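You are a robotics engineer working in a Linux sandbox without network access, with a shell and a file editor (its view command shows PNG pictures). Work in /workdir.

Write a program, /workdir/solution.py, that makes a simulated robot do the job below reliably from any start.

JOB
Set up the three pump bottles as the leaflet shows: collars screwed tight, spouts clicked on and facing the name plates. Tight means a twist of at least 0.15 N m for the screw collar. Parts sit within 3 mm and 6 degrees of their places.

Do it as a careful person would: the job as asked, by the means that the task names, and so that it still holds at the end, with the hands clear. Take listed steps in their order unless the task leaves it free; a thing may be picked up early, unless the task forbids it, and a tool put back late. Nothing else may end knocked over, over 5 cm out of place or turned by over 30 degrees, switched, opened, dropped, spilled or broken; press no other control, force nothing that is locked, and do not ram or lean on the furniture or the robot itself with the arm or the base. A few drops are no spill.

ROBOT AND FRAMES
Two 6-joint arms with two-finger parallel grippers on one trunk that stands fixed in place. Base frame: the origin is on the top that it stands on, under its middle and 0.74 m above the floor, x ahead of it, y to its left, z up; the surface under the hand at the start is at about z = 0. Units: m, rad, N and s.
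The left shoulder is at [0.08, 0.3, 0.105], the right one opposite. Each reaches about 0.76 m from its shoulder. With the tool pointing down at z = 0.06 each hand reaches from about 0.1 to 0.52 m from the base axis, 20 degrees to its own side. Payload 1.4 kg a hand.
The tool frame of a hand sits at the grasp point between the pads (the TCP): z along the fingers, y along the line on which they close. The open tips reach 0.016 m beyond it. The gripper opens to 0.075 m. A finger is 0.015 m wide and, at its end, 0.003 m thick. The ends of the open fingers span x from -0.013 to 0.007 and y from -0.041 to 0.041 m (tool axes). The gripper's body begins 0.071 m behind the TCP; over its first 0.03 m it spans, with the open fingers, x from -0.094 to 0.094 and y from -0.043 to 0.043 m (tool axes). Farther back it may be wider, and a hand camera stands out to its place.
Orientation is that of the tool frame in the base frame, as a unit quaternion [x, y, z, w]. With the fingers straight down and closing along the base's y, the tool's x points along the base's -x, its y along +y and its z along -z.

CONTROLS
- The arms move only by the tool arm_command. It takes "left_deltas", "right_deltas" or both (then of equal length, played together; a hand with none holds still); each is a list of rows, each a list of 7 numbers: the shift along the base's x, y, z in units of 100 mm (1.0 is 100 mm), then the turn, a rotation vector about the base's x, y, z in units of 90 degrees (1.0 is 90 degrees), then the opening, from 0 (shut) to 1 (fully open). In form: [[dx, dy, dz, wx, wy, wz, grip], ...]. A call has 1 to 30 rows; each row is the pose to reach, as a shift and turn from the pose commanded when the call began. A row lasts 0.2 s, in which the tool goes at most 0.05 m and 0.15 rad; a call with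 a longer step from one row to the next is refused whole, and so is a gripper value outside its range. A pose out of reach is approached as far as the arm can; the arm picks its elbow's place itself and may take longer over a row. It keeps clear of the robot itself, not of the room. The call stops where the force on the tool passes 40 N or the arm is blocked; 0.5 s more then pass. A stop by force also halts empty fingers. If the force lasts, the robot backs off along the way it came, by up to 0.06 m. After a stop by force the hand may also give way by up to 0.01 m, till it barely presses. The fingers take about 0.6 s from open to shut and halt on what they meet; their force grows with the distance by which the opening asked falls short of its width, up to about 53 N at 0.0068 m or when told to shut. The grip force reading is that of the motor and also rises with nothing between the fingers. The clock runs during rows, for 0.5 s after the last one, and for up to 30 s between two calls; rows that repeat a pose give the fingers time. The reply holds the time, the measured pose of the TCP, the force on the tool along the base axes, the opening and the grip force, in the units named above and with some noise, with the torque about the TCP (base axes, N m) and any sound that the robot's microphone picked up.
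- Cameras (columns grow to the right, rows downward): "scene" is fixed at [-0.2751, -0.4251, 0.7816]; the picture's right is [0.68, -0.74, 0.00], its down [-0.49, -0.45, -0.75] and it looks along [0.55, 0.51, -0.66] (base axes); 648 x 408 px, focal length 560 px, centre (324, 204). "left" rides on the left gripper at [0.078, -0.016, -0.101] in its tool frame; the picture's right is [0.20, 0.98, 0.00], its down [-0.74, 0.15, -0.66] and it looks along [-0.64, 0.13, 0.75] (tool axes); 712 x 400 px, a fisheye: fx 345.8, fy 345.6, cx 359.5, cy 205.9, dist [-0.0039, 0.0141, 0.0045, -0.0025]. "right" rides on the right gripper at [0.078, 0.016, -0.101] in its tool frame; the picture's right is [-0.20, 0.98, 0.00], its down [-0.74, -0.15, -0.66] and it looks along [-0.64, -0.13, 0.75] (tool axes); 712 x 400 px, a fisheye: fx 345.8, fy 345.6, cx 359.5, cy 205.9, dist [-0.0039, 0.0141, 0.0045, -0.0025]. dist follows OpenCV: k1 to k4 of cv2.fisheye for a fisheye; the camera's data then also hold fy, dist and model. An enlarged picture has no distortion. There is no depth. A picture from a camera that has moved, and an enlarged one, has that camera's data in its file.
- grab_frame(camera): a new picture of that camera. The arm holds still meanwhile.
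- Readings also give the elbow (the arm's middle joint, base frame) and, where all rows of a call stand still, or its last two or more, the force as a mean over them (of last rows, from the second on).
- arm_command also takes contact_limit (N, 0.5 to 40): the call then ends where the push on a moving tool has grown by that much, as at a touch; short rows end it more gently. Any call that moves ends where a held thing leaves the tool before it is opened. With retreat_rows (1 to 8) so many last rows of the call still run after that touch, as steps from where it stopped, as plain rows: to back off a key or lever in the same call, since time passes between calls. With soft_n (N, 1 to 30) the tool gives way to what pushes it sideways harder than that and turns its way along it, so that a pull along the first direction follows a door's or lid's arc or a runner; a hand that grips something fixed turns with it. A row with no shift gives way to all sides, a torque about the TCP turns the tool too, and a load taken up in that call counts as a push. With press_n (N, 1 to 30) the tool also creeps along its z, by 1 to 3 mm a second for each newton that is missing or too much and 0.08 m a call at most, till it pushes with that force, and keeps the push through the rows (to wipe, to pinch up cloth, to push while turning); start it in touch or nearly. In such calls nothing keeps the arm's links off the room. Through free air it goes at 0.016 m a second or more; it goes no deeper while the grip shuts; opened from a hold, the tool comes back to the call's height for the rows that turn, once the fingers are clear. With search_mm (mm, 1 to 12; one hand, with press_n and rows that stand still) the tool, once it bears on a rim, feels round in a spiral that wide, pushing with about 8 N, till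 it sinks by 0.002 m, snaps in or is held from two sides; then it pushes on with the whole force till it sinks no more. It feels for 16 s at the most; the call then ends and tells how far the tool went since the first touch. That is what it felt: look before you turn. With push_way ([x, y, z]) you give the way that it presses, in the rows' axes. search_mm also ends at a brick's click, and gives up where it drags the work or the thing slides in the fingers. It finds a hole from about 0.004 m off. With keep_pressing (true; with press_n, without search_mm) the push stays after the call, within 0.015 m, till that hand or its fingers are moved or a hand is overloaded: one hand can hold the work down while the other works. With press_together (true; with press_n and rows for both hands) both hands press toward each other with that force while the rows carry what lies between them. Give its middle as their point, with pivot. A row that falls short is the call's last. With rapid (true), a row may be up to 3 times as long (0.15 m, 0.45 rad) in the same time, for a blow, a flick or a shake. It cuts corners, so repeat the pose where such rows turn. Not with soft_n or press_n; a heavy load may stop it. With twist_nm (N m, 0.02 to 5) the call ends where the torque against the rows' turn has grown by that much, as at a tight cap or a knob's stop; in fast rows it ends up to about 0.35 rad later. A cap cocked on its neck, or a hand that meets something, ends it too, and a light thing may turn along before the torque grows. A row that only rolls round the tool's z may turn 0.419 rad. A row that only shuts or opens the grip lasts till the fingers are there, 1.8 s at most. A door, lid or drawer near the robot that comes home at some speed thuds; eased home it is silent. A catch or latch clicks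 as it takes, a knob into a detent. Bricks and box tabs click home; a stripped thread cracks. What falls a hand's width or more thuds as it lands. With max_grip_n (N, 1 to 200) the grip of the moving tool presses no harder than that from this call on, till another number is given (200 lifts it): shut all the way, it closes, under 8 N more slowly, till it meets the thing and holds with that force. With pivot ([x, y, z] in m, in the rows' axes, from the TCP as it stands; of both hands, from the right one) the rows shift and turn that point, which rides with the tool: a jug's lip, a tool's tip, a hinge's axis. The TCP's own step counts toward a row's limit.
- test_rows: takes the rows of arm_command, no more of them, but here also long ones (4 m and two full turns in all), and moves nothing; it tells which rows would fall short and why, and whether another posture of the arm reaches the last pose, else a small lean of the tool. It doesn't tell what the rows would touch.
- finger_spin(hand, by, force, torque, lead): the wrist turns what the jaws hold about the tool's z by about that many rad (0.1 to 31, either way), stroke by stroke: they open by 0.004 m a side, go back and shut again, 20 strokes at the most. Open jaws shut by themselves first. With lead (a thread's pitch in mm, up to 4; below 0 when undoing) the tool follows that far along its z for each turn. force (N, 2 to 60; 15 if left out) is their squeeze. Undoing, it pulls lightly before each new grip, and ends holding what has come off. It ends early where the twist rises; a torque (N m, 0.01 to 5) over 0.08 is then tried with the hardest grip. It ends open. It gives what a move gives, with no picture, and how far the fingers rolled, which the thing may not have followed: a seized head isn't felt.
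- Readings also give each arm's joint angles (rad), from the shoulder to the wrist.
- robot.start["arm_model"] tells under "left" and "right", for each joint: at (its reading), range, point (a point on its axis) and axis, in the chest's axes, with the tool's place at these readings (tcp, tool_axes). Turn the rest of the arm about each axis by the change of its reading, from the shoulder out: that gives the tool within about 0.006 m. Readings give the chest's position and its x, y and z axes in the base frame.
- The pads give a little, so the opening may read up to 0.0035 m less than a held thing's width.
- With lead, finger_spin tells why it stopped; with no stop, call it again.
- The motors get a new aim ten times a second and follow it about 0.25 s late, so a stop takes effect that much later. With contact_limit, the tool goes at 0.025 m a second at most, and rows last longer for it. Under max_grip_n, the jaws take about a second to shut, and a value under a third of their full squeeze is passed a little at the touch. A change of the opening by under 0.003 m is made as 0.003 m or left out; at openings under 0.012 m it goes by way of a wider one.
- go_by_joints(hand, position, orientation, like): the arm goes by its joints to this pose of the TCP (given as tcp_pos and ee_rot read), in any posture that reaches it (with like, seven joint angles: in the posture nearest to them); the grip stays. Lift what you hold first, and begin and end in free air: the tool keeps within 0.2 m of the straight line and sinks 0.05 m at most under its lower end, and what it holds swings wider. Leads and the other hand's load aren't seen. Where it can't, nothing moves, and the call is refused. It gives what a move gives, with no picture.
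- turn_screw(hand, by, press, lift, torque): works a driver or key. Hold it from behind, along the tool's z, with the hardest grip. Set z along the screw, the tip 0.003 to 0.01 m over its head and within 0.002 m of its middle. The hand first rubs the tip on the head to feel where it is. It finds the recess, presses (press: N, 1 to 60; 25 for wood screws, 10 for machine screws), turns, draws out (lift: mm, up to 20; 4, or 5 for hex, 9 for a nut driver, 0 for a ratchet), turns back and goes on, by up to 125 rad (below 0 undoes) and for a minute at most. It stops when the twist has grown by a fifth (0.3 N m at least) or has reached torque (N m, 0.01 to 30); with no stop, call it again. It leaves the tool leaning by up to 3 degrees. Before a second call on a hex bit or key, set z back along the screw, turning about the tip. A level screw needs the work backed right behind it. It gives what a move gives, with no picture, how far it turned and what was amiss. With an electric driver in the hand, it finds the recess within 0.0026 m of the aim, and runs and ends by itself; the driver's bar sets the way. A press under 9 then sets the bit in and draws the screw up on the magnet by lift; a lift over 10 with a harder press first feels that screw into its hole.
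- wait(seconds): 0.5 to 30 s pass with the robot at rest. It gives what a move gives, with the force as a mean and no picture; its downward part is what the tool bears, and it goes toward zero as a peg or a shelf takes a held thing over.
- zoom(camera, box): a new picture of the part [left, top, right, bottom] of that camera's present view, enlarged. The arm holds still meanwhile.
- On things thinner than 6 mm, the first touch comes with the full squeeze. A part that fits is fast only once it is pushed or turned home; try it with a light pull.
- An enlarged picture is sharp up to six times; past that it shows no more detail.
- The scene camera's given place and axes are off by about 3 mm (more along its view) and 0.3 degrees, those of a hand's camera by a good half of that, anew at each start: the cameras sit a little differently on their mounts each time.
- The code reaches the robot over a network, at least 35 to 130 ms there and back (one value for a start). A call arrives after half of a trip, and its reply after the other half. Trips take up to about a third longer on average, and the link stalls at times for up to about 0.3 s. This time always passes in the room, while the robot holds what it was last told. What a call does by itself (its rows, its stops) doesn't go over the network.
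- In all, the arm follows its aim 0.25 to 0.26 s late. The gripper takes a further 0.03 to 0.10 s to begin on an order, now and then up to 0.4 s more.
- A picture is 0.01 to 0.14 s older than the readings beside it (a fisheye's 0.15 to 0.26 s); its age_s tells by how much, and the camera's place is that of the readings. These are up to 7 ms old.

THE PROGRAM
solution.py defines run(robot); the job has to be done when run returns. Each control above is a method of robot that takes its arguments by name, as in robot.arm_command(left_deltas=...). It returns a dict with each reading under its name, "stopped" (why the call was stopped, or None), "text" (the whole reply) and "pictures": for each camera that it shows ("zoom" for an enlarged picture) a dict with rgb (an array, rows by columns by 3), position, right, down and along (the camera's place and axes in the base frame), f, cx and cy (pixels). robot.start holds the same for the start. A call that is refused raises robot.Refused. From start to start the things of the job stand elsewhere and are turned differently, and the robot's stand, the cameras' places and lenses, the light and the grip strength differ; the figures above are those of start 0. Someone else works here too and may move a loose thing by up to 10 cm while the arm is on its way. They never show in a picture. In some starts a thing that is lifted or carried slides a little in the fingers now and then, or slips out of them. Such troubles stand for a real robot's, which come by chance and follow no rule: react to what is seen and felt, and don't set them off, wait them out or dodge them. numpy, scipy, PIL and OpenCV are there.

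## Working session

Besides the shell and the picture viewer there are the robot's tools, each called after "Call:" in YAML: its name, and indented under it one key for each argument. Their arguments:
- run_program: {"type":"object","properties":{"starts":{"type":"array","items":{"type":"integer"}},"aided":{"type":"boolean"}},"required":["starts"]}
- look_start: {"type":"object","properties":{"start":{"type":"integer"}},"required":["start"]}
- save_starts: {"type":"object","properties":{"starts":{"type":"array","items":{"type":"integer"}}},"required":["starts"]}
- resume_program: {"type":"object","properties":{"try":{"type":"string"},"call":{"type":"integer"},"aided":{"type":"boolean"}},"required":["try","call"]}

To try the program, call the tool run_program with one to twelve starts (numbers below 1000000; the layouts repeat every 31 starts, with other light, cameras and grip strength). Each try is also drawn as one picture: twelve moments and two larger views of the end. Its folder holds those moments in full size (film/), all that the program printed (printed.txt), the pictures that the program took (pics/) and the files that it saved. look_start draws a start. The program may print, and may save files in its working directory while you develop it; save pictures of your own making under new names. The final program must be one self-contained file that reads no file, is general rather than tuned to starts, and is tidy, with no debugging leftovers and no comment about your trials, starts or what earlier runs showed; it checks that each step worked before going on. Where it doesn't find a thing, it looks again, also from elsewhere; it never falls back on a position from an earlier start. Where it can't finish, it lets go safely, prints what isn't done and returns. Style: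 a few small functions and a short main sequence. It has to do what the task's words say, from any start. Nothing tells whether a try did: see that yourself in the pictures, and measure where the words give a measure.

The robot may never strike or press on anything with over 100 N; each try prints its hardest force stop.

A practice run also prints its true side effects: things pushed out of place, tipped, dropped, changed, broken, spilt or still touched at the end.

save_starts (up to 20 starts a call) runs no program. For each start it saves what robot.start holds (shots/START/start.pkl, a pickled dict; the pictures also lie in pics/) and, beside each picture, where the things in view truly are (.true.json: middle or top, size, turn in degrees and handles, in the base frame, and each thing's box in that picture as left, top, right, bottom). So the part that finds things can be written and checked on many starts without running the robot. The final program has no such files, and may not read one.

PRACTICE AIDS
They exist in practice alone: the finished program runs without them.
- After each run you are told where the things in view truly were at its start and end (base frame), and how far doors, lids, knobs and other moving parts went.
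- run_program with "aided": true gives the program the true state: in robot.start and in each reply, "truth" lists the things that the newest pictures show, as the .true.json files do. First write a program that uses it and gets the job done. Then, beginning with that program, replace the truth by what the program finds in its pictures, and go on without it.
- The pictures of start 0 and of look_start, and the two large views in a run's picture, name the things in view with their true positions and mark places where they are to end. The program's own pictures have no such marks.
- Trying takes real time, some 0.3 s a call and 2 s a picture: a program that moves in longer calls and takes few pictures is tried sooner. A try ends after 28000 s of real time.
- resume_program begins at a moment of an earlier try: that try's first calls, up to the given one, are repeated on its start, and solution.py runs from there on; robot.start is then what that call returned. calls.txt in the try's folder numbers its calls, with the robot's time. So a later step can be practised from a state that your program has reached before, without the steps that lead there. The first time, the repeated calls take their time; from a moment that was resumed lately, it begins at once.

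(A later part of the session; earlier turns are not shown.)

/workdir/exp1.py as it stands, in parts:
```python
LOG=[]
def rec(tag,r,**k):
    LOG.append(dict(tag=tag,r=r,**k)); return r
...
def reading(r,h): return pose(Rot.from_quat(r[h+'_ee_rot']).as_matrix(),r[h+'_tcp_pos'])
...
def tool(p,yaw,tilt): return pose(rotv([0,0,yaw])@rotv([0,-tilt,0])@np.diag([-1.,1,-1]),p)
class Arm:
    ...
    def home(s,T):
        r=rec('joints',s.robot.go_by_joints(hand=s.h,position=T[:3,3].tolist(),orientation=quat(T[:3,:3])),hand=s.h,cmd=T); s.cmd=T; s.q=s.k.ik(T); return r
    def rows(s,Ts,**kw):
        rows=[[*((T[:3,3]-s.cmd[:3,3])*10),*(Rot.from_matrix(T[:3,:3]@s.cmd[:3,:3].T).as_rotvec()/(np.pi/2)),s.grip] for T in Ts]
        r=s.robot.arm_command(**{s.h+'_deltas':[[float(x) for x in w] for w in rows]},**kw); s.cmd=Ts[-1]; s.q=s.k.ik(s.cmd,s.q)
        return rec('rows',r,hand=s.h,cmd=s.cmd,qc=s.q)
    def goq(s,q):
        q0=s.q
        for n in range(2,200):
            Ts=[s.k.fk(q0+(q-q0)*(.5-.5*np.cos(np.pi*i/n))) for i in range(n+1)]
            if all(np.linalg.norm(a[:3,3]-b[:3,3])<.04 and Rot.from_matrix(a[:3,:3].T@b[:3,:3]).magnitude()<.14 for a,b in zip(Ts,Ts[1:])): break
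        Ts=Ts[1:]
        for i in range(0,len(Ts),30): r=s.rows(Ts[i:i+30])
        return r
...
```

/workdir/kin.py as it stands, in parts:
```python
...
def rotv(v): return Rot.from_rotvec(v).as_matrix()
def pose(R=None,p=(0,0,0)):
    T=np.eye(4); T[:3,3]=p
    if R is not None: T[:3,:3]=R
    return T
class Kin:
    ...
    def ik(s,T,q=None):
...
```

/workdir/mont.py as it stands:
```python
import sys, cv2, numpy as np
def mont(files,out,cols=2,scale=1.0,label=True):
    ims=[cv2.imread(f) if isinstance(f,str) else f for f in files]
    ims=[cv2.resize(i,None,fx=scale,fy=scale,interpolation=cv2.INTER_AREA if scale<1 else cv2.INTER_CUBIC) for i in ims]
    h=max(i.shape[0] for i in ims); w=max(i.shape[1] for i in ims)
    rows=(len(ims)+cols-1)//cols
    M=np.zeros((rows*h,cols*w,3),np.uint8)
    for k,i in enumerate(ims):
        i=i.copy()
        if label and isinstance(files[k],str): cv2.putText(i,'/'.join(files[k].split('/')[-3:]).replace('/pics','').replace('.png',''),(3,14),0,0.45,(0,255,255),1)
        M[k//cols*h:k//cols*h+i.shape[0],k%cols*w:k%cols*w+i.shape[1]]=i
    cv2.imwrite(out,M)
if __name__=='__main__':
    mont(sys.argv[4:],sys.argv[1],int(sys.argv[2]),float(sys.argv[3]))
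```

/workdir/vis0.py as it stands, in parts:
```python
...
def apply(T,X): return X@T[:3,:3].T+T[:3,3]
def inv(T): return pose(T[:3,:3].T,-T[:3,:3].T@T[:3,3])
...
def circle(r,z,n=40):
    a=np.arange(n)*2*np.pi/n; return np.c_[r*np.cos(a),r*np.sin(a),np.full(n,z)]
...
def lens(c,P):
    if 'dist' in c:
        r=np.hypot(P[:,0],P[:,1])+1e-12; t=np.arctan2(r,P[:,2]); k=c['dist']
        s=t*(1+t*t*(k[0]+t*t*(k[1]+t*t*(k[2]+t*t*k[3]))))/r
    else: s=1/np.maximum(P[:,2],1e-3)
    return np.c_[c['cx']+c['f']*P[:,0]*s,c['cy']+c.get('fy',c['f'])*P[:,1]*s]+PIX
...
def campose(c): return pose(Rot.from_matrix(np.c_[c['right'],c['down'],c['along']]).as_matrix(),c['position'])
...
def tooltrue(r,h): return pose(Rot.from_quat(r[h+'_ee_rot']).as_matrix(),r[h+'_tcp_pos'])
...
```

```bash
cd /workdir; cat > arm4.py <<'EOF'
from vis0 import *
np.set_printoptions(precision=1,formatter={'float':lambda x:'%5.2f'%x})
H=pickle.load(open('runs/004_start7/log.pkl','rb')); st=H[0]['r']
for a,b in ((26,41),(61,76),(97,112),(208,223)):
    q0=None
    for i in range(a-2,b):
        e=H[i]
        if 'time' not in e['r']: continue
        if 'qc' in e: qc=e['qc']; h=e['hand']; cmd=e['cmd']
        k=Kin(st,h); T=tooltrue(e['r'],h); q=k.ik(T,qc)
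        if q0 is None: q0=q
        print(i,e['tag'],'%.1f'%e['r']['time'],'cmd',(qc-q0)*57.3,'q',(q-q0)*57.3,'lag',(qc-q)*57.3,'dp',(T[:3,3]-cmd[:3,3])*1e3,'F',e['r'][h+'_ft_force'])
    print()
print(H[26]['r']['left_tcp_pos'],H[25]['r']['left_ee_rot'] if 'time' in H[25]['r'] else '')
EOF
python3 arm4.py 2>&1 | cut -c1-210
```

```text
25 rows 44.0 cmd [-0.19  0.94 -0.97  0.69 -0.49  1.12] q [ 0.00  0.00  0.00  0.00  0.00  0.00] lag [-0.19  0.94 -0.97  0.69 -0.49  1.12] dp [-1.36  1.99  0.73] F [-5.8, 5.2, -4.9]
26 pic 45.0 cmd [-0.19  0.94 -0.97  0.69 -0.49  1.12] q [ 0.02  0.01 -0.01  0.11  0.07  0.23] lag [-0.21  0.93 -0.95  0.58 -0.56  0.89] dp [-1.46  2.19  0.63] F [-6.7, 5.6, -4.1]
29 rows 46.0 cmd [-0.44  1.26 -1.37  0.77 -0.52  0.88] q [-0.07  0.27 -0.52  0.36  0.06  0.25] lag [-0.36  0.98 -0.85  0.42 -0.59  0.62] dp [-2.36  1.79  1.43] F [-7.3, 6.1, -4.2]
30 rows 46.8 cmd [-0.68  1.57 -1.77  0.86 -0.56  0.63] q [-0.27  0.70 -1.16  0.47 -0.00  0.21] lag [-0.41  0.88 -0.61  0.40 -0.55  0.43] dp [-2.06  0.79  2.03] F [-6.6, 5.7, -5.2]
31 rows 47.6 cmd [-0.92  1.90 -2.18  0.96 -0.59  0.39] q [-0.64  1.01 -1.40  0.66 -0.05  0.06] lag [-0.29  0.89 -0.78  0.30 -0.54  0.33] dp [-2.06  1.89  1.23] F [-6.8, 5.0, -3.9]
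33 rows 48.5 cmd [-0.68  1.58 -1.77  0.87 -0.56  0.63] q [-0.60  1.08 -1.61  0.79 -0.05  0.09] lag [-0.08  0.50 -0.17  0.07 -0.51  0.54] dp [-0.06  1.59  1.73] F [-5.9, 6.8, -5.6]
34 rows 49.2 cmd [-0.44  1.26 -1.37  0.78 -0.52  0.88] q [-0.46  0.97 -1.47  0.66 -0.08  0.13] lag [ 0.02  0.28  0.11  0.12 -0.44  0.75] dp [ 1.14  0.99  1.83] F [-1.5, 1.5, -1.4]
35 rows 50.0 cmd [-0.19  0.94 -0.97  0.69 -0.49  1.12] q [-0.25  1.00 -1.55  0.71 -0.05  0.34] lag [ 0.06 -0.06  0.58 -0.02 -0.44  0.78] dp [ 2.24  0.09  2.03] F [0.4, 1.1, 0.3]
36 rows 50.8 cmd [ 0.06  0.62 -0.57  0.60 -0.45  1.37] q [-0.19  0.99 -1.59  0.74 -0.03  0.54] lag [ 0.25 -0.37  1.02 -0.14 -0.42  0.83] dp [ 4.04 -0.21  2.23] F [3.5, -2.9, 2.9]
38 rows 51.8 cmd [-0.19  0.94 -0.97  0.69 -0.49  1.12] q [-0.26  0.96 -1.50  0.69 -0.03  0.58] lag [ 0.07 -0.02  0.54 -0.00 -0.46  0.54] dp [ 2.34  0.09  2.03] F [2.4, -1.4, 3.7]
39 rows 52.6 cmd [-0.68  1.58 -1.77  0.87 -0.56  0.64] q [-0.60  1.10 -1.57  0.78 -0.13  0.35] lag [-0.08  0.47 -0.20  0.09 -0.43  0.28] dp [-0.16  1.29  1.53] F [-2.8, 2.6, -0.9]
40 rows 53.4 cmd [ 0.31  0.31 -0.18  0.52 -0.42  1.62] q [-0.22  1.02 -1.24  0.78 -0.09  0.62] lag [ 0.53 -0.71  1.06 -0.26 -0.32  0.99] dp [ 5.24  0.69  0.43] F [3.3, -2.0, 3.1]

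60 rows 77.4 cmd [ 0.54  0.98 -1.20  0.96  0.62 -0.92] q [ 0.00  0.00  0.00  0.00  0.00  0.00] lag [ 0.54  0.98 -1.20  0.96  0.62 -0.92] dp [-0.71  0.95 -0.79] F [-3.4, 6.1, -4.0]
61 pic 78.5 cmd [ 0.54  0.98 -1.20  0.96  0.62 -0.92] q [ 0.04  0.06 -0.06  0.06  0.08 -0.59] lag [ 0.51  0.92 -1.14  0.90  0.55 -0.33] dp [-0.31  1.25 -0.79] F [-4.4, 5.7, -5.2]
64 rows 79.5 cmd [ 0.30  0.64 -0.83  0.92  0.60 -1.16] q [-0.05  0.02 -0.07  0.05 -0.04 -0.66] lag [ 0.35  0.62 -0.76  0.87  0.64 -0.49] dp [-0.21 -0.65 -0.59] F [-0.9, 2.2, -2.6]
65 rows 80.3 cmd [ 0.06  0.30 -0.46  0.89  0.58 -1.40] q [-0.13 -0.07 -0.10  0.07 -0.01 -1.00] lag [ 0.18  0.37 -0.36  0.82  0.59 -0.40] dp [ 0.29 -2.15 -0.09] F [-1.8, 1.0, -0.2]
66 rows 81.1 cmd [-0.19 -0.03 -0.09  0.86  0.56 -1.65] q [-0.15 -0.07 -0.12  0.09 -0.01 -1.03] lag [-0.04  0.04  0.03  0.77  0.57 -0.62] dp [ 0.39 -4.05  0.01] F [1.5, -1.4, 0.5]
68 rows 82.0 cmd [ 0.06  0.30 -0.45  0.89  0.58 -1.40] q [-0.14 -0.09 -0.08  0.07 -0.01 -1.01] lag [ 0.20  0.39 -0.38  0.82  0.59 -0.39] dp [ 0.29 -2.05 -0.09] F [-0.3, -0.4, -0.5]
69 rows 82.8 cmd [ 0.30  0.64 -0.83  0.92  0.60 -1.16] q [-0.06  0.04 -0.20  0.17 -0.05 -1.04] lag [ 0.36  0.61 -0.62  0.75  0.66 -0.12] dp [-0.01 -0.45 -0.09] F [-0.6, 2.1, -1.1]
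70 rows 83.6 cmd [ 0.55  0.98 -1.20  0.96  0.62 -0.92] q [ 0.09 -0.02 -0.12  0.05  0.00 -1.04] lag [ 0.45  1.01 -1.08  0.91  0.62  0.12] dp [-0.31  1.05 -0.19] F [-2.3, 5.9, -2.4]
71 rows 84.4 cmd [ 0.79  1.33 -1.58  0.99  0.64 -0.68] q [ 0.31  0.10 -0.13  0.04 -0.03 -0.93] lag [ 0.48  1.23 -1.45  0.95  0.67  0.25] dp [-1.11  2.15 -0.69] F [-3.3, 5.9, -4.3]
73 rows 85.3 cmd [ 0.55  0.98 -1.20  0.96  0.62 -0.92] q [ 0.31  0.18 -0.26  0.23  0.02 -0.92] lag [ 0.23  0.80 -0.95  0.72  0.60  0.01] dp [-1.21  0.45 -0.49] F [-1.8, 4.2, -4.1]
74 rows 86.1 cmd [ 0.06  0.30 -0.46  0.89  0.58 -1.40] q [ 0.05  0.16 -0.19  0.19  0.01 -0.93] lag [ 0.00  0.14 -0.27  0.70  0.57 -0.48] dp [-0.31 -2.75 -0.69] F [-1.6, 1.1, -1.6]
75 rows 86.9 cmd [ 1.02  1.67 -1.96  1.03  0.66 -0.44] q [ 0.42  0.54 -0.53  0.15  0.03 -0.92] lag [ 0.60  1.13 -1.44  0.88  0.64  0.48] dp [-0.51  2.85 -0.99] F [-3.4, 6.6, -4.1]

96 rows 125.3 cmd [-0.42  0.25 -0.86  0.62 -0.69  0.82] q [ 0.00  0.00  0.00  0.00  0.00  0.00] lag [-0.42  0.25 -0.86  0.62 -0.69  0.82] dp [-1.42  0.51 -3.16] F [-4.5, 3.2, -4.4]
97 pic 126.4 cmd [-0.42  0.25 -0.86  0.62 -0.69  0.82] q [-0.04  0.03 -0.06  0.09 -0.07  0.34] lag [-0.39  0.23 -0.80  0.53 -0.63  0.48] dp [-1.32  0.41 -2.96] F [-4.1, 3.2, -5.2]
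100 rows 127.4 cmd [-0.42  0.35 -1.44  1.10 -0.69  0.82] q [-0.04 -0.08 -0.26  0.24 -0.02  0.33] lag [-0.39  0.43 -1.19  0.86 -0.67  0.49] dp [-1.32  0.61 -3.46] F [-4.8, 3.9, -5.3]
101 rows 128.3 cmd [-0.42  0.45 -2.03  1.58 -0.69  0.82] q [-0.03 -0.06 -0.77  0.73 -0.02  0.34] lag [-0.40  0.52 -1.26  0.85 -0.68  0.48] dp [-1.62  0.81 -3.36] F [-5.0, 2.1, -5.8]
102 rows 129.1 cmd [-0.42  0.56 -2.63  2.07 -0.69  0.82] q [-0.02 -0.06 -1.44  1.24  0.05  0.49] lag [-0.40  0.62 -1.19  0.83 -0.74  0.33] dp [-1.42  0.81 -2.36] F [-4.7, 4.4, -4.9]
104 rows 129.9 cmd [-0.42  0.45 -2.03  1.58 -0.69  0.82] q [-0.05  0.02 -1.53  1.40 -0.00  0.47] lag [-0.37  0.44 -0.50  0.18 -0.69  0.35] dp [-1.62  1.01 -0.46] F [-4.4, 3.4, -4.5]
105 rows 130.7 cmd [-0.42  0.35 -1.45  1.10 -0.69  0.82] q [-0.05  0.02 -1.56  1.43 -0.00  0.47] lag [-0.37  0.33  0.12 -0.33 -0.69  0.35] dp [-1.62  1.01  1.64] F [-0.8, -0.3, -0.4]
106 rows 131.5 cmd [-0.42  0.25 -0.86  0.62 -0.69  0.82] q [-0.03  0.03 -1.55  1.41 -0.00  0.48] lag [-0.39  0.22  0.69 -0.79 -0.69  0.34] dp [-1.62  0.91  3.54] F [1.4, -2.0, 4.5]
107 rows 132.3 cmd [-0.42  0.15 -0.29  0.14 -0.69  0.82] q [-0.08  0.03 -1.22  1.08 -0.01  0.43] lag [-0.34  0.13  0.93 -0.94 -0.68  0.38] dp [-1.22  0.91  4.14] F [1.5, -2.6, 3.0]
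109 rows 133.2 cmd [-0.42  0.25 -0.86  0.62 -0.69  0.82] q [-0.08  0.05 -1.20  1.04 -0.01  0.43] lag [-0.34  0.20  0.34 -0.42 -0.68  0.38] dp [-1.12  0.81  1.94] F [-0.7, -0.1, 1.2]
110 rows 134.0 cmd [-0.42  0.46 -2.04  1.58 -0.69  0.82] q [-0.09  0.07 -1.25  1.06 -0.01  0.42] lag [-0.33  0.38 -0.79  0.52 -0.68  0.39] dp [-1.02  0.81 -1.96] F [-3.6, 3.1, -5.5]
111 rows 134.8 cmd [-0.42  0.07  0.28 -0.34 -0.69  0.82] q [-0.03  0.05 -0.90  0.84  0.05  0.48] lag [-0.39  0.02  1.18 -1.19 -0.74  0.34] dp [-1.32  0.81  4.54] F [1.3, -1.8, 3.3]

207 rows 267.1 cmd [-0.20  0.68 -1.16  0.99 -0.40  1.32] q [ 0.00  0.00  0.00  0.00  0.00  0.00] lag [-0.20  0.68 -1.16  0.99 -0.40  1.32] dp [ 0.24 -0.68 -0.83] F [-6.2, -3.7, -5.3]
208 pic 268.2 cmd [-0.20  0.68 -1.16  0.99 -0.40  1.32] q [ 0.04 -0.05 -0.04  0.47  0.03  0.62] lag [-0.24  0.72 -1.12  0.52 -0.42  0.70] dp [-1.66 -1.58 -1.03] F [-5.6, -4.0, -5.4]
211 rows 269.2 cmd [-0.20  0.72 -1.66  1.45 -0.40  1.32] q [ 0.06  0.11 -0.65  0.79  0.05  0.72] lag [-0.26  0.61 -1.01  0.65 -0.45  0.60] dp [-0.96 -0.88 -0.93] F [-5.5, -4.3, -5.2]
212 rows 270.0 cmd [-0.20  0.77 -2.17  1.90 -0.40  1.32] q [ 0.02  0.23 -1.33  1.25  0.03  0.68] lag [-0.22  0.54 -0.83  0.66 -0.43  0.64] dp [-0.26 -0.58 -0.33] F [-5.6, -4.4, -5.4]
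213 rows 270.8 cmd [-0.20  0.83 -2.68  2.37 -0.40  1.32] q [ 0.01  0.30 -1.77  1.74  0.05  0.75] lag [-0.21  0.53 -0.91  0.63 -0.44  0.57] dp [-0.56 -0.88 -0.93] F [-6.3, -4.9, -5.8]
215 rows 271.7 cmd [-0.20  0.77 -2.17  1.91 -0.40  1.32] q [ 0.00  0.21 -1.67  1.74  0.04  0.74] lag [-0.21  0.57 -0.50  0.17 -0.44  0.58] dp [-0.86 -1.18  1.07] F [-3.5, -2.6, -3.3]
216 rows 272.5 cmd [-0.20  0.72 -1.66  1.45 -0.40  1.32] q [-0.01  0.22 -1.66  1.71  0.04  0.73] lag [-0.19  0.50  0.00 -0.27 -0.43  0.59] dp [-0.76 -1.18  2.97] F [-2.2, -1.5, -0.8]
217 rows 273.3 cmd [-0.20  0.68 -1.16  0.99 -0.40  1.32] q [-0.02  0.21 -1.65  1.71  0.03  0.72] lag [-0.18  0.47  0.49 -0.72 -0.43  0.60] dp [-0.76 -1.28  4.97] F [-2.4, 0.3, 0.9]
218 rows 274.1 cmd [-0.20  0.63 -0.65  0.53 -0.40  1.32] q [ 0.05  0.23 -1.62  1.54  0.19  0.84] lag [-0.25  0.41  0.96 -1.01 -0.59  0.48] dp [-0.36 -0.88  6.97] F [-0.2, 1.5, 2.4]
220 rows 274.9 cmd [-0.20  0.68 -1.15  0.99 -0.40  1.32] q [-0.01  0.22 -1.64  1.46  0.06  0.81] lag [-0.20  0.46  0.49 -0.47 -0.45  0.51] dp [-0.06 -0.58  5.17] F [0.1, 0.1, 1.2]
221 rows 275.7 cmd [-0.20  0.77 -2.17  1.91 -0.40  1.32] q [-0.01  0.22 -1.64  1.46  0.06  0.81] lag [-0.20  0.55 -0.53  0.45 -0.45  0.51] dp [-0.06 -0.58  1.17] F [-3.4, -1.8, -3.0]
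222 rows 276.5 cmd [-0.20  0.60 -0.16  0.07 -0.40  1.32] q [ 0.07  0.25 -1.55  1.33  0.20  0.86] lag [-0.27  0.34  1.39 -1.26 -0.60  0.46] dp [ 0.04 -0.38  8.67] F [1.2, 1.6, 4.3]

[0.2669, 0.0018, 0.1683] [-0.295, 0.952, -0.073, 0.028]
```

```bash
cd /workdir; sed '/^def run/,$d' exp1.py > base1.py; cat > exp2.py <<'EOF'
def proj(c,P):
    d=np.array(P)-c['position']
    return np.array([c['cx']+c['f']*(d@c['right'])/(d@c['along']),c['cy']+c['f']*(d@c['down'])/(d@c['along'])])
def run(robot):
    rec('start',robot.start); c=robot.start['pictures']['scene']
    def z(P,k):
        u,v=proj(c,P); w,h=324/k,204/k
        u=min(max(u,w),648-w); v=min(max(v,h),408-h)
        return robot.zoom(camera='scene',box=[u-w,v-h,u+w,v+h])
    try:
        arms={h:Arm(robot,h) for h in ('left','right')}
        for h,sg in (('left',1),('right',-1)):
            arms[h].home(tool([.36,.3*sg,.21],0,.5))
        a=arms['right']; a.goq(a.k.ik(tool([.2,-.55,.22],-1.,.5)))
        a=arms['left']
        P=np.array([.27,.02,.25]); v=c['position']-P; v/=np.linalg.norm(v)
        for ax,name in ((1,'side'),(0,'front'),(2,'tip')):
            best=None
            for sg in (1,-1):
              for w in np.radians(np.arange(0,360,15)):
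                u=np.cross(v,[0,0,1]); u/=np.linalg.norm(u); u=rotv(v*w)@u
                R=np.zeros((3,3)); R[:,ax]=sg*v; R[:,(ax+1)%3]=u; R[:,(ax+2)%3]=np.cross(sg*v,u)
                if name=='tip' and sg<0: continue
                if R[2,2]>.2 and name!='tip': continue
                q=a.k.ik(pose(R,P),a.q)
                if q is None or (q<a.k.range[:,0]+.05).any() or (q>a.k.range[:,1]-.05).any(): continue
                cost=np.abs(q-a.k.at).sum()+ (3 if name=='front' and sg<0 else 0)
                if best is None or cost<best[0]: best=(cost,q)
            print(name,best)
            if best is None or name=='tip': continue
            a.goq(best[1])
            for g in (1,0):
                a.grip=g; a.rows([a.cmd]); r=rec('w',robot.wait(seconds=.5))
                rec(name,z(a.cmd@np.array([-.02,0,-.09,1])[:4] [:4] if False else (a.cmd@np.array([-.02,0,-.09,1]))[:3],2.2),T=reading(r,'left'),g=r['left_grip_width'])
            a.grip=1
        a.goq(a.k.ik(tool([.2,.0,.2],-1.2,0.3)))
        for g in (1,.8,.6,.4,.2,0):
            a.grip=g; a.rows([a.cmd]); r=rec('w',robot.wait(seconds=.5)); print(g,r['left_grip_width'],r['left_gripper_force'])
            rec('hand',robot.grab_frame(camera='left'),T=reading(r,'left'),g=r['left_grip_width'])
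            if g in (1,.4,0): rec('hz',robot.zoom(camera='left',box=[230,90,490,270]),T=reading(r,'left'),g=r['left_grip_width'])
        a.goq(a.k.ik(tool([.2,.1,.06],-1.0,0.1)))
        T=a.cmd
        r=a.rows([pose(T[:3,:3],T[:3,3]-[0,0,.008*i]) for i in range(1,11)],contact_limit=5); print(r['text'])
        for i in range(2):
            r=rec('z',robot.arm_command(left_deltas=[[0,0,0,0,0,0,0]]*3)); print(r['left_tcp_pos'],r['left_ft_force'])
        r=rec('z',robot.arm_command(left_deltas=[[0,0,0,0,0,0,0]]*10,press_n=10,push_way=[0,0,-1])); print(r['text'])
        r=rec('z',robot.arm_command(left_deltas=[[0,0,0,0,0,0,0]]*3)); print(r['left_tcp_pos'],r['left_ft_force'])
        r=rec('z',robot.arm_command(left_deltas=[[0,0,.25,0,0,0,0],[0,0,.5,0,0,0,0]])); print(r['left_tcp_pos'],r['left_ft_force'])
        print(robot.test_rows(left_deltas=[[3,0,3,0,0,0,0]]))
    finally:
        pickle.dump(LOG,open('log.pkl','wb'))
EOF
(sed '/^if __name__/,$d' kin.py; cat base1.py exp2.py) > solution.py; python3 - <<'EOF'
from vis0 import *
for s in range(20):
    st=pickle.load(open(f'shots/{s}/start.pkl','rb'))
    print(s,*[f"{h[0]} {(inv(tooltrue(st,h))@campose(st['pictures'][h]))[:3,3]*1000} {(inv(tooltrue(st,h))@campose(st['pictures'][h]))[:3,2]} {st['pictures'][h]['f']:.0f} {st['pictures'][h]['cx']:.0f} {st['pictures'][h]['cy']:.0f} {st['pictures'][h]['rgb'].shape[:2]}" for h in ('left','right')])
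EOF
```

```text
0 l [  78.06  -15.83 -100.49] [-0.64  0.13  0.75] 346 360 206 (400, 712) r [  77.5    15.25 -100.93] [-0.64 -0.13  0.75] 346 360 206 (400, 712)
1 l [  77.8   -16.35 -100.7 ] [-0.64  0.13  0.75] 346 360 206 (400, 712) r [  76.9    16.26 -100.8 ] [-0.64 -0.13  0.75] 346 360 206 (400, 712)
2 l [  77.37  -15.9  -100.75] [-0.64  0.13  0.75] 346 360 206 (400, 712) r [  77.14   16.66 -100.91] [-0.64 -0.13  0.75] 346 360 206 (400, 712)
3 l [  77.7   -16.05 -100.7 ] [-0.65  0.13  0.75] 346 360 206 (400, 712) r [  78.07   15.7  -100.87] [-0.64 -0.13  0.75] 346 360 206 (400, 712)
4 l [  77.77  -15.41 -100.73] [-0.64  0.13  0.75] 346 360 206 (400, 712) r [  78.44   15.96 -100.98] [-0.64 -0.13  0.75] 346 360 206 (400, 712)
5 l [  77.9   -16.25 -100.77] [-0.64  0.13  0.75] 346 360 206 (400, 712) r [  77.76   15.3  -100.87] [-0.64 -0.13  0.75] 346 360 206 (400, 712)
6 l [  77.54  -15.82 -100.56] [-0.64  0.14  0.75] 346 360 206 (400, 712) r [  78.01   16.35 -101.13] [-0.64 -0.13  0.75] 346 360 206 (400, 712)
7 l [  77.16  -16.   -100.54] [-0.64  0.13  0.75] 346 360 206 (400, 712) r [  77.89   16.71 -100.92] [-0.64 -0.13  0.75] 346 360 206 (400, 712)
8 l [  77.89  -15.74 -100.82] [-0.64  0.13  0.75] 346 360 206 (400, 712) r [  78.31   15.95 -100.87] [-0.64 -0.13  0.75] 346 360 206 (400, 712)
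9 l [  77.73  -15.95 -100.84] [-0.64  0.13  0.75] 346 360 206 (400, 712) r [  77.69   15.35 -100.99] [-0.64 -0.13  0.75] 346 360 206 (400, 712)
10 l [  78.    -15.84 -100.68] [-0.64  0.13  0.75] 346 360 206 (400, 712) r [  78.1    15.55 -100.84] [-0.64 -0.13  0.76] 346 360 206 (400, 712)
11 l [  77.92  -15.59 -100.48] [-0.64  0.13  0.75] 346 360 206 (400, 712) r [  78.55   15.76 -101.07] [-0.64 -0.13  0.75] 346 360 206 (400, 712)
12 l [  77.63  -16.26 -100.57] [-0.64  0.13  0.75] 346 360 206 (400, 712) r [  77.29   16.15 -101.01] [-0.64 -0.13  0.75] 346 360 206 (400, 712)
13 l [  78.    -16.24 -100.47] [-0.64  0.13  0.75] 346 360 206 (400, 712) r [  77.72   15.35 -100.8 ] [-0.64 -0.13  0.75] 346 360 206 (400, 712)
14 l [  77.54  -16.12 -100.81] [-0.64  0.13  0.76] 346 360 206 (400, 712) r [  77.8    15.15 -100.93] [-0.64 -0.13  0.76] 346 360 206 (400, 712)
15 l [  77.63  -15.99 -100.74] [-0.64  0.13  0.75] 346 360 206 (400, 712) r [  77.4    16.35 -101.08] [-0.64 -0.13  0.75] 346 360 206 (400, 712)
16 l [  77.72  -16.27 -100.76] [-0.64  0.13  0.75] 346 360 206 (400, 712) r [  77.34   16.16 -101.18] [-0.64 -0.13  0.76] 346 360 206 (400, 712)
17 l [  77.47  -16.66 -100.74] [-0.64  0.13  0.75] 346 360 206 (400, 712) r [  77.05   15.92 -101.09] [-0.64 -0.13  0.76] 346 360 206 (400, 712)
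18 l [  77.39  -15.64 -100.88] [-0.64  0.13  0.75] 346 360 206 (400, 712) r [  78.01   16.15 -101.27] [-0.64 -0.13  0.75] 346 360 206 (400, 712)
19 l [  77.92  -15.78 -100.64] [-0.64  0.13  0.75] 346 360 206 (400, 712) r [  77.87   15.8  -100.85] [-0.64 -0.13  0.75] 346 360 206 (400, 712)
```

Call:
run_program:
  starts: [7]
  aided: true

```text
start 7: the program ran to its end; ended at 56 s after 47 calls; force stops 0; side effects: none; picture: runs/005_start7/film.png
truly, at the start (base frame, m): blue square bottle middle [0.175, -0.174, 0.052], turned 12.0 degrees; white pump middle [0.42, 0.214, 0.072], turned 93.0 degrees; blue name plate middle [0.361, 0.139, 0.024], turned -87.0 degrees; cream square bottle middle [0.451, -0.023, 0.052], turned 163.0 degrees; white pump middle [0.358, 0.211, 0.072], turned 93.0 degrees; cream name plate middle [0.299, 0.136, 0.024], turned -87.0 degrees; red square bottle middle [0.289, -0.33, 0.052], turned 94.0 degrees; white pump middle [0.296, 0.208, 0.072], turned 93.0 degrees; red name plate middle [0.423, 0.142, 0.024], turned -87.0 degrees; screw collar middle [0.131, -0.015, 0.008], turned 103.0 degrees; pump spout middle [0.158, 0.184, 0.011], turned 120.0 degrees; screw collar middle [0.127, 0.062, 0.008], turned -85.0 degrees; pump spout middle [0.235, -0.08, 0.011], turned 124.0 degrees; screw collar middle [0.487, 0.118, 0.008], turned -75.0 degrees; pump spout middle [0.352, -0.238, 0.011], turned 23.0 degrees; medium hair roller middle [0.363, 0.311, 0.031], turned 90.0 degrees
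truly, at the end (base frame, m): blue square bottle middle [0.175, -0.174, 0.052], turned 12.0 degrees; white pump middle [0.42, 0.214, 0.072], turned 93.0 degrees; blue name plate middle [0.361, 0.139, 0.024], turned -87.0 degrees; cream square bottle middle [0.451, -0.023, 0.052], turned 163.0 degrees; white pump middle [0.358, 0.211, 0.072], turned 93.0 degrees; cream name plate middle [0.299, 0.136, 0.024], turned -87.0 degrees; red square bottle middle [0.289, -0.33, 0.052], turned 94.0 degrees; white pump middle [0.296, 0.208, 0.072], turned 93.0 degrees; red name plate middle [0.423, 0.142, 0.024], turned -87.0 degrees; screw collar middle [0.131, -0.015, 0.008], turned 103.0 degrees; pump spout middle [0.158, 0.184, 0.011], turned 120.0 degrees; screw collar middle [0.127, 0.062, 0.008], turned -85.0 degrees; pump spout middle [0.235, -0.08, 0.011], turned 124.0 degrees; screw collar middle [0.487, 0.118, 0.008], turned -75.0 degrees; pump spout middle [0.352, -0.238, 0.011], turned 23.0 degrees; drying rack middle [0.36, 0.168, 0.049], turned 93.0 degrees
here)', 'left hand would fall short': 'row 1 (row 1: joint 4 at its end (1 is at the shoulder); short by 0.24 m and 0.0 rad; no clear posture reaches the last pose from here)', 'truth': [{'name': 'blue square bottle', 'centre': [0.175, -0.174, 0.052], 'size': [0.05, 0.05, 0.104], 'yaw': 12.0, 'tilt': 0, 'foot_top_z': [0.0, 0.104]}, {'name': 'white pump', 'centre': [0.42, 0.214, 0.072], 'size': [0.022, 0.022, 0.124], 'yaw': 93.0, 'tilt': 0, 'foot_top_z': [0.01, 0.134]}, {'name': 'blue name plate', 'centre': [0.361, 0.139, 0.024], 'size': [0.044, 0.004, 0.032], 'yaw': -87.0, 'tilt': 0, 'foot_top_z': [0.008, 0.04]}, {'name': 'cream square bottle', 'centre': [0.451, -0.023, 0.052], 'size': [0.05, 0.05, 0.104], 'yaw':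 163.0, 'tilt': 0, 'foot_top_z': [0.0, 0.104]}, {'name': 'white pump', 'centre': [0.358, 0.211, 0.072], 'size': [0.022, 0.022, 0.124], 'yaw': 93.0, 'tilt': 0, 'foot_top_z': [0.01, 0.134]}, {'name': 'cream name plate', 'centre': [0.299, 0.136, 0.024], 'size': [0.044, 0.004, 0.032], 'yaw': -87.0, 'tilt': 0, 'foot_top_z': [0.008, 0.04]}, {'name': 'red square bottle', 'centre': [0.289, -0.33, 0.052], 'size': [0.05, 0.05, 0.104], 'yaw': 94.0, 'tilt': 0, 'foot_top_z': [0.0, 0.104]}, {'name': 'white pump', 'centre': [0.296, 0.208, 0.072], 'size': [0.022, 0.022, 0.124], 'yaw': 93.0, 'tilt': 0, 'foot_top_z': [0.01, 0.134]}, {'name': 'red name plate', 'centre': [0.423, 0.142, 0.024], 'size': [0.044, 0.004, 0.032], 'yaw': -87.0, 'tilt': 0, 'foot_top_z': [0.008, 0.04]}, {'name': 'screw collar', 'centre': [0.131, -0.015, 0.008], 'size': [0.031, 0.031, 0.016], 'yaw': 103.0, 'tilt': 0, 'foot_top_z': [0.0, 0.017]}, {'name': 'pump spout', 'centre': [0.158, 0.184, 0.011], 'size': [0.026, 0.055, 0.022], 'yaw': 120.0, 'tilt': 0, 'foot_top_z': [0.0, 0.023]}, {'name': 'screw collar', 'centre': [0.127, 0.062, 0.008], 'size': [0.031, 0.031, 0.016], 'yaw': -85.0, 'tilt': 0, 'foot_top_z': [0.0, 0.017]}, {'name': 'pump spout', 'centre': [0.235, -0.08, 0.011], 'size': [0.026, 0.055, 0.022], 'yaw': 124.0, 'tilt': 0, 'foot_top_z': [0.0, 0.023]}, {'name': 'screw collar', 'centre': [0.487, 0.118, 0.008], 'size': [0.031, 0.031, 0.016], 'yaw': -75.0, 'tilt': 0, 'foot_top_z': [0.0, 0.017]}, {'name': 'pump spout', 'centre': [0.352, -0.238, 0.011], 'size': [0.026, 0.055, 0.022], 'yaw': 23.0, 'tilt': 0, 'foot_top_z': [0.0, 0.023]}, {'name': 'drying rack', 'centre': [0.36, 0.168, 0.049], 'size': [0.125, 0.18, 0.098], 'yaw': 93.0, 'tilt': 0, 'foot_top_z': [0.0, 0.098]}], 'pictures': {}}
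```

```bash
cd /workdir; grep -v -E "^right|chest|elbow" runs/005_start7/printed.txt | cut -c1-260 | head -50; python3 - <<'EOF'
from vis0 import *
from mont import mont
L=pickle.load(open('runs/005_start7/log.pkl','rb')); ims=[]
for e in L:
    if e['tag'] in('side','front'):
        c=e['r']['pictures']['zoom']; I=(255*(c['rgb'][...,::-1]/255.)**.55).astype(np.uint8).copy(); I=cv2.resize(I,None,fx=1.5,fy=1.5,interpolation=cv2.INTER_CUBIC)
        A=inv(campose(c))@e['T']; ax=0 if e['tag']=='side' else 1
        for a in np.arange(-.1,.11,.02):
            for z in np.arange(-.24,.03,.02):
                P=np.zeros((1,3)); P[0,ax]=a; P[0,2]=z; u=lens(c,apply(A,P))[0]*1.5
                cv2.circle(I,tuple(u.astype(int)),2,(0,0,255) if abs(a)<1e-6 or abs(z)<1e-6 else (0,255,0) if a>0 else (255,100,0),-1)
        ims.append(I)
    if e['tag']=='rows': print(e['cmd'][:3,3],end=' ') if False else 0
mont(ims,'/tmp/m.png',2)
print([e for e in L if e['tag']=='rows'][-1]['cmd'][:3,3])
EOF
```

```text
side (np.float64(4.545559727207046), array([ 0.43063307, -0.06273474,  2.01692316,  0.20177359,  0.22929669,
        0.50580905]))
front (np.float64(3.0668607944226225), array([0.42127033, 0.30810294, 1.63177238, 1.41662499, 0.25087415,
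       0.90124019]))
tip None
1 0.0747 0.1
0.8 0.0598 0.0
0.6 0.045 0.1
0.4 0.0298 0.0
0.2 0.0149 0.0
0 0.0 45.0
time: 48.3
left_tcp_pos: [0.1982, 0.0975, 0.0183]
left_ee_rot: [0.486, 0.872, -0.029, 0.046]
left_ft_force: [-0.3, -1.4, 1.6]
left_ft_torque: [0.04, -0.05, -0.04]
left_grip_width: 0.0
left_gripper_force: 44.1
left_joint angles: [0.972, 0.056, 0.0, 2.192, 0.785, 1.56, -0.044]
left joints allow a turn about the tool's z of: [2.094, -2.269]
stopped in row 8 (left hand): the force on the tool changed by as much as was asked; the commanded pose now lies on the row's line, as far along as the tool got
[0.1982, 0.0977, 0.0182] [-1.1, 0.6, 1.0]
[0.1982, 0.0977, 0.0182] [-0.6, 0.5, 0.9]
time: 53.3
left_tcp_pos: [0.1985, 0.0974, 0.0173]
left_ee_rot: [0.485, 0.873, -0.028, 0.046]
left_ft_force: [-1.0, -1.4, 13.5]
left_mean force: [-0.51, -0.88, 10.25]
left_ft_torque: [0.3, 0.14, -0.08]
left_grip_width: 0.0
left_gripper_force: 44.8
left_joint angles: [0.972, 0.058, 0.0, 2.196, 0.782, 1.562, -0.04]
left joints allow a turn about the tool's z of: [2.094, -2.269]
[0.1985, 0.0974, 0.0173] [-1.1, -1.2, 13.1]
[0.2002, 0.0959, 0.0436] [0.5, -0.6, -2.6]
{'stopped': None, 'text': 'left hand would fall short: row 1 (row 1: joint 4 at its end (1 is at the shoulder); short by 0.24 m and 0.0 rad; no clear posture reaches the last pose from here)', 'left hand would fall short': 'row 1 (row 1: joint 4 at its end (1 
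[ 0.2   0.1  -0.02]
```

View /tmp/m.png

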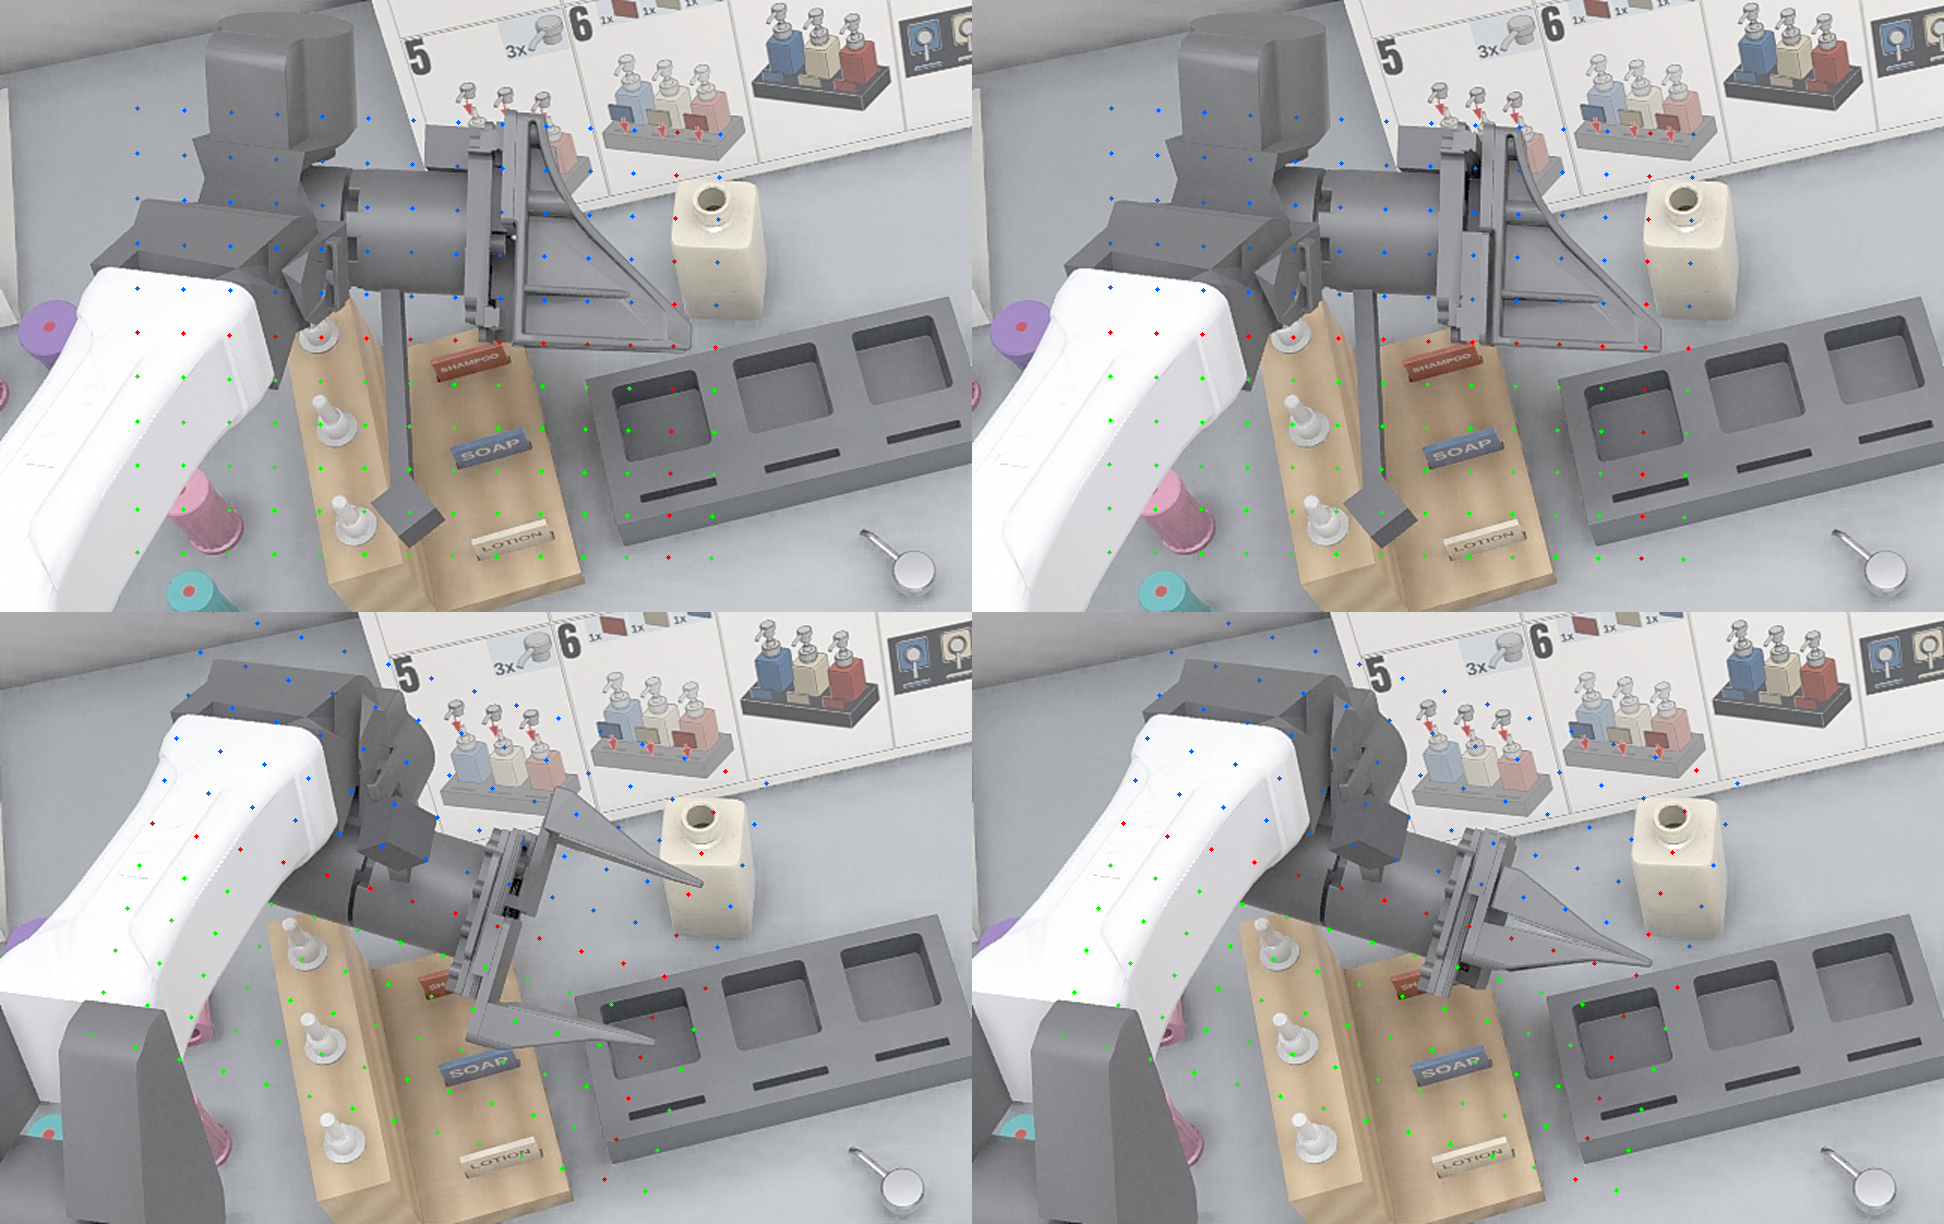

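```bash
cd /workdir; python3 - <<'EOF'
from vis0 import *
from mont import mont
L=pickle.load(open('runs/005_start7/log.pkl','rb')); ims=[]
for e in L:
    if e['tag']=='hz' or (e['tag']=='hand' and (e['g']>.07 or .029<e['g']<.031 or e['g']<.001)):
        c=list(e['r']['pictures'].values())[0]; I=(255*(c['rgb'][...,::-1]/255.)**.55).astype(np.uint8).copy()
        A=inv(campose(c))@e['T']
        for sg in (1,-1):
          for x in (-.013,0,.007):
            for z in (-.06,-.04,-.02,0,.008,.016):
                u=lens(c,apply(A,np.array([[x,sg*e['g']/2,z]])))[0]
                cv2.circle(I,tuple(u.astype(int)),2,(0,0,255) if abs(x)<1e-6 else (0,255,0) if x>0 else (255,100,0),-1)
        ims.append(I[:500])
mont(ims[::2]+ims[1::2],'/tmp/m.png',3,.9)
EOF
```

```text
(no output)
```

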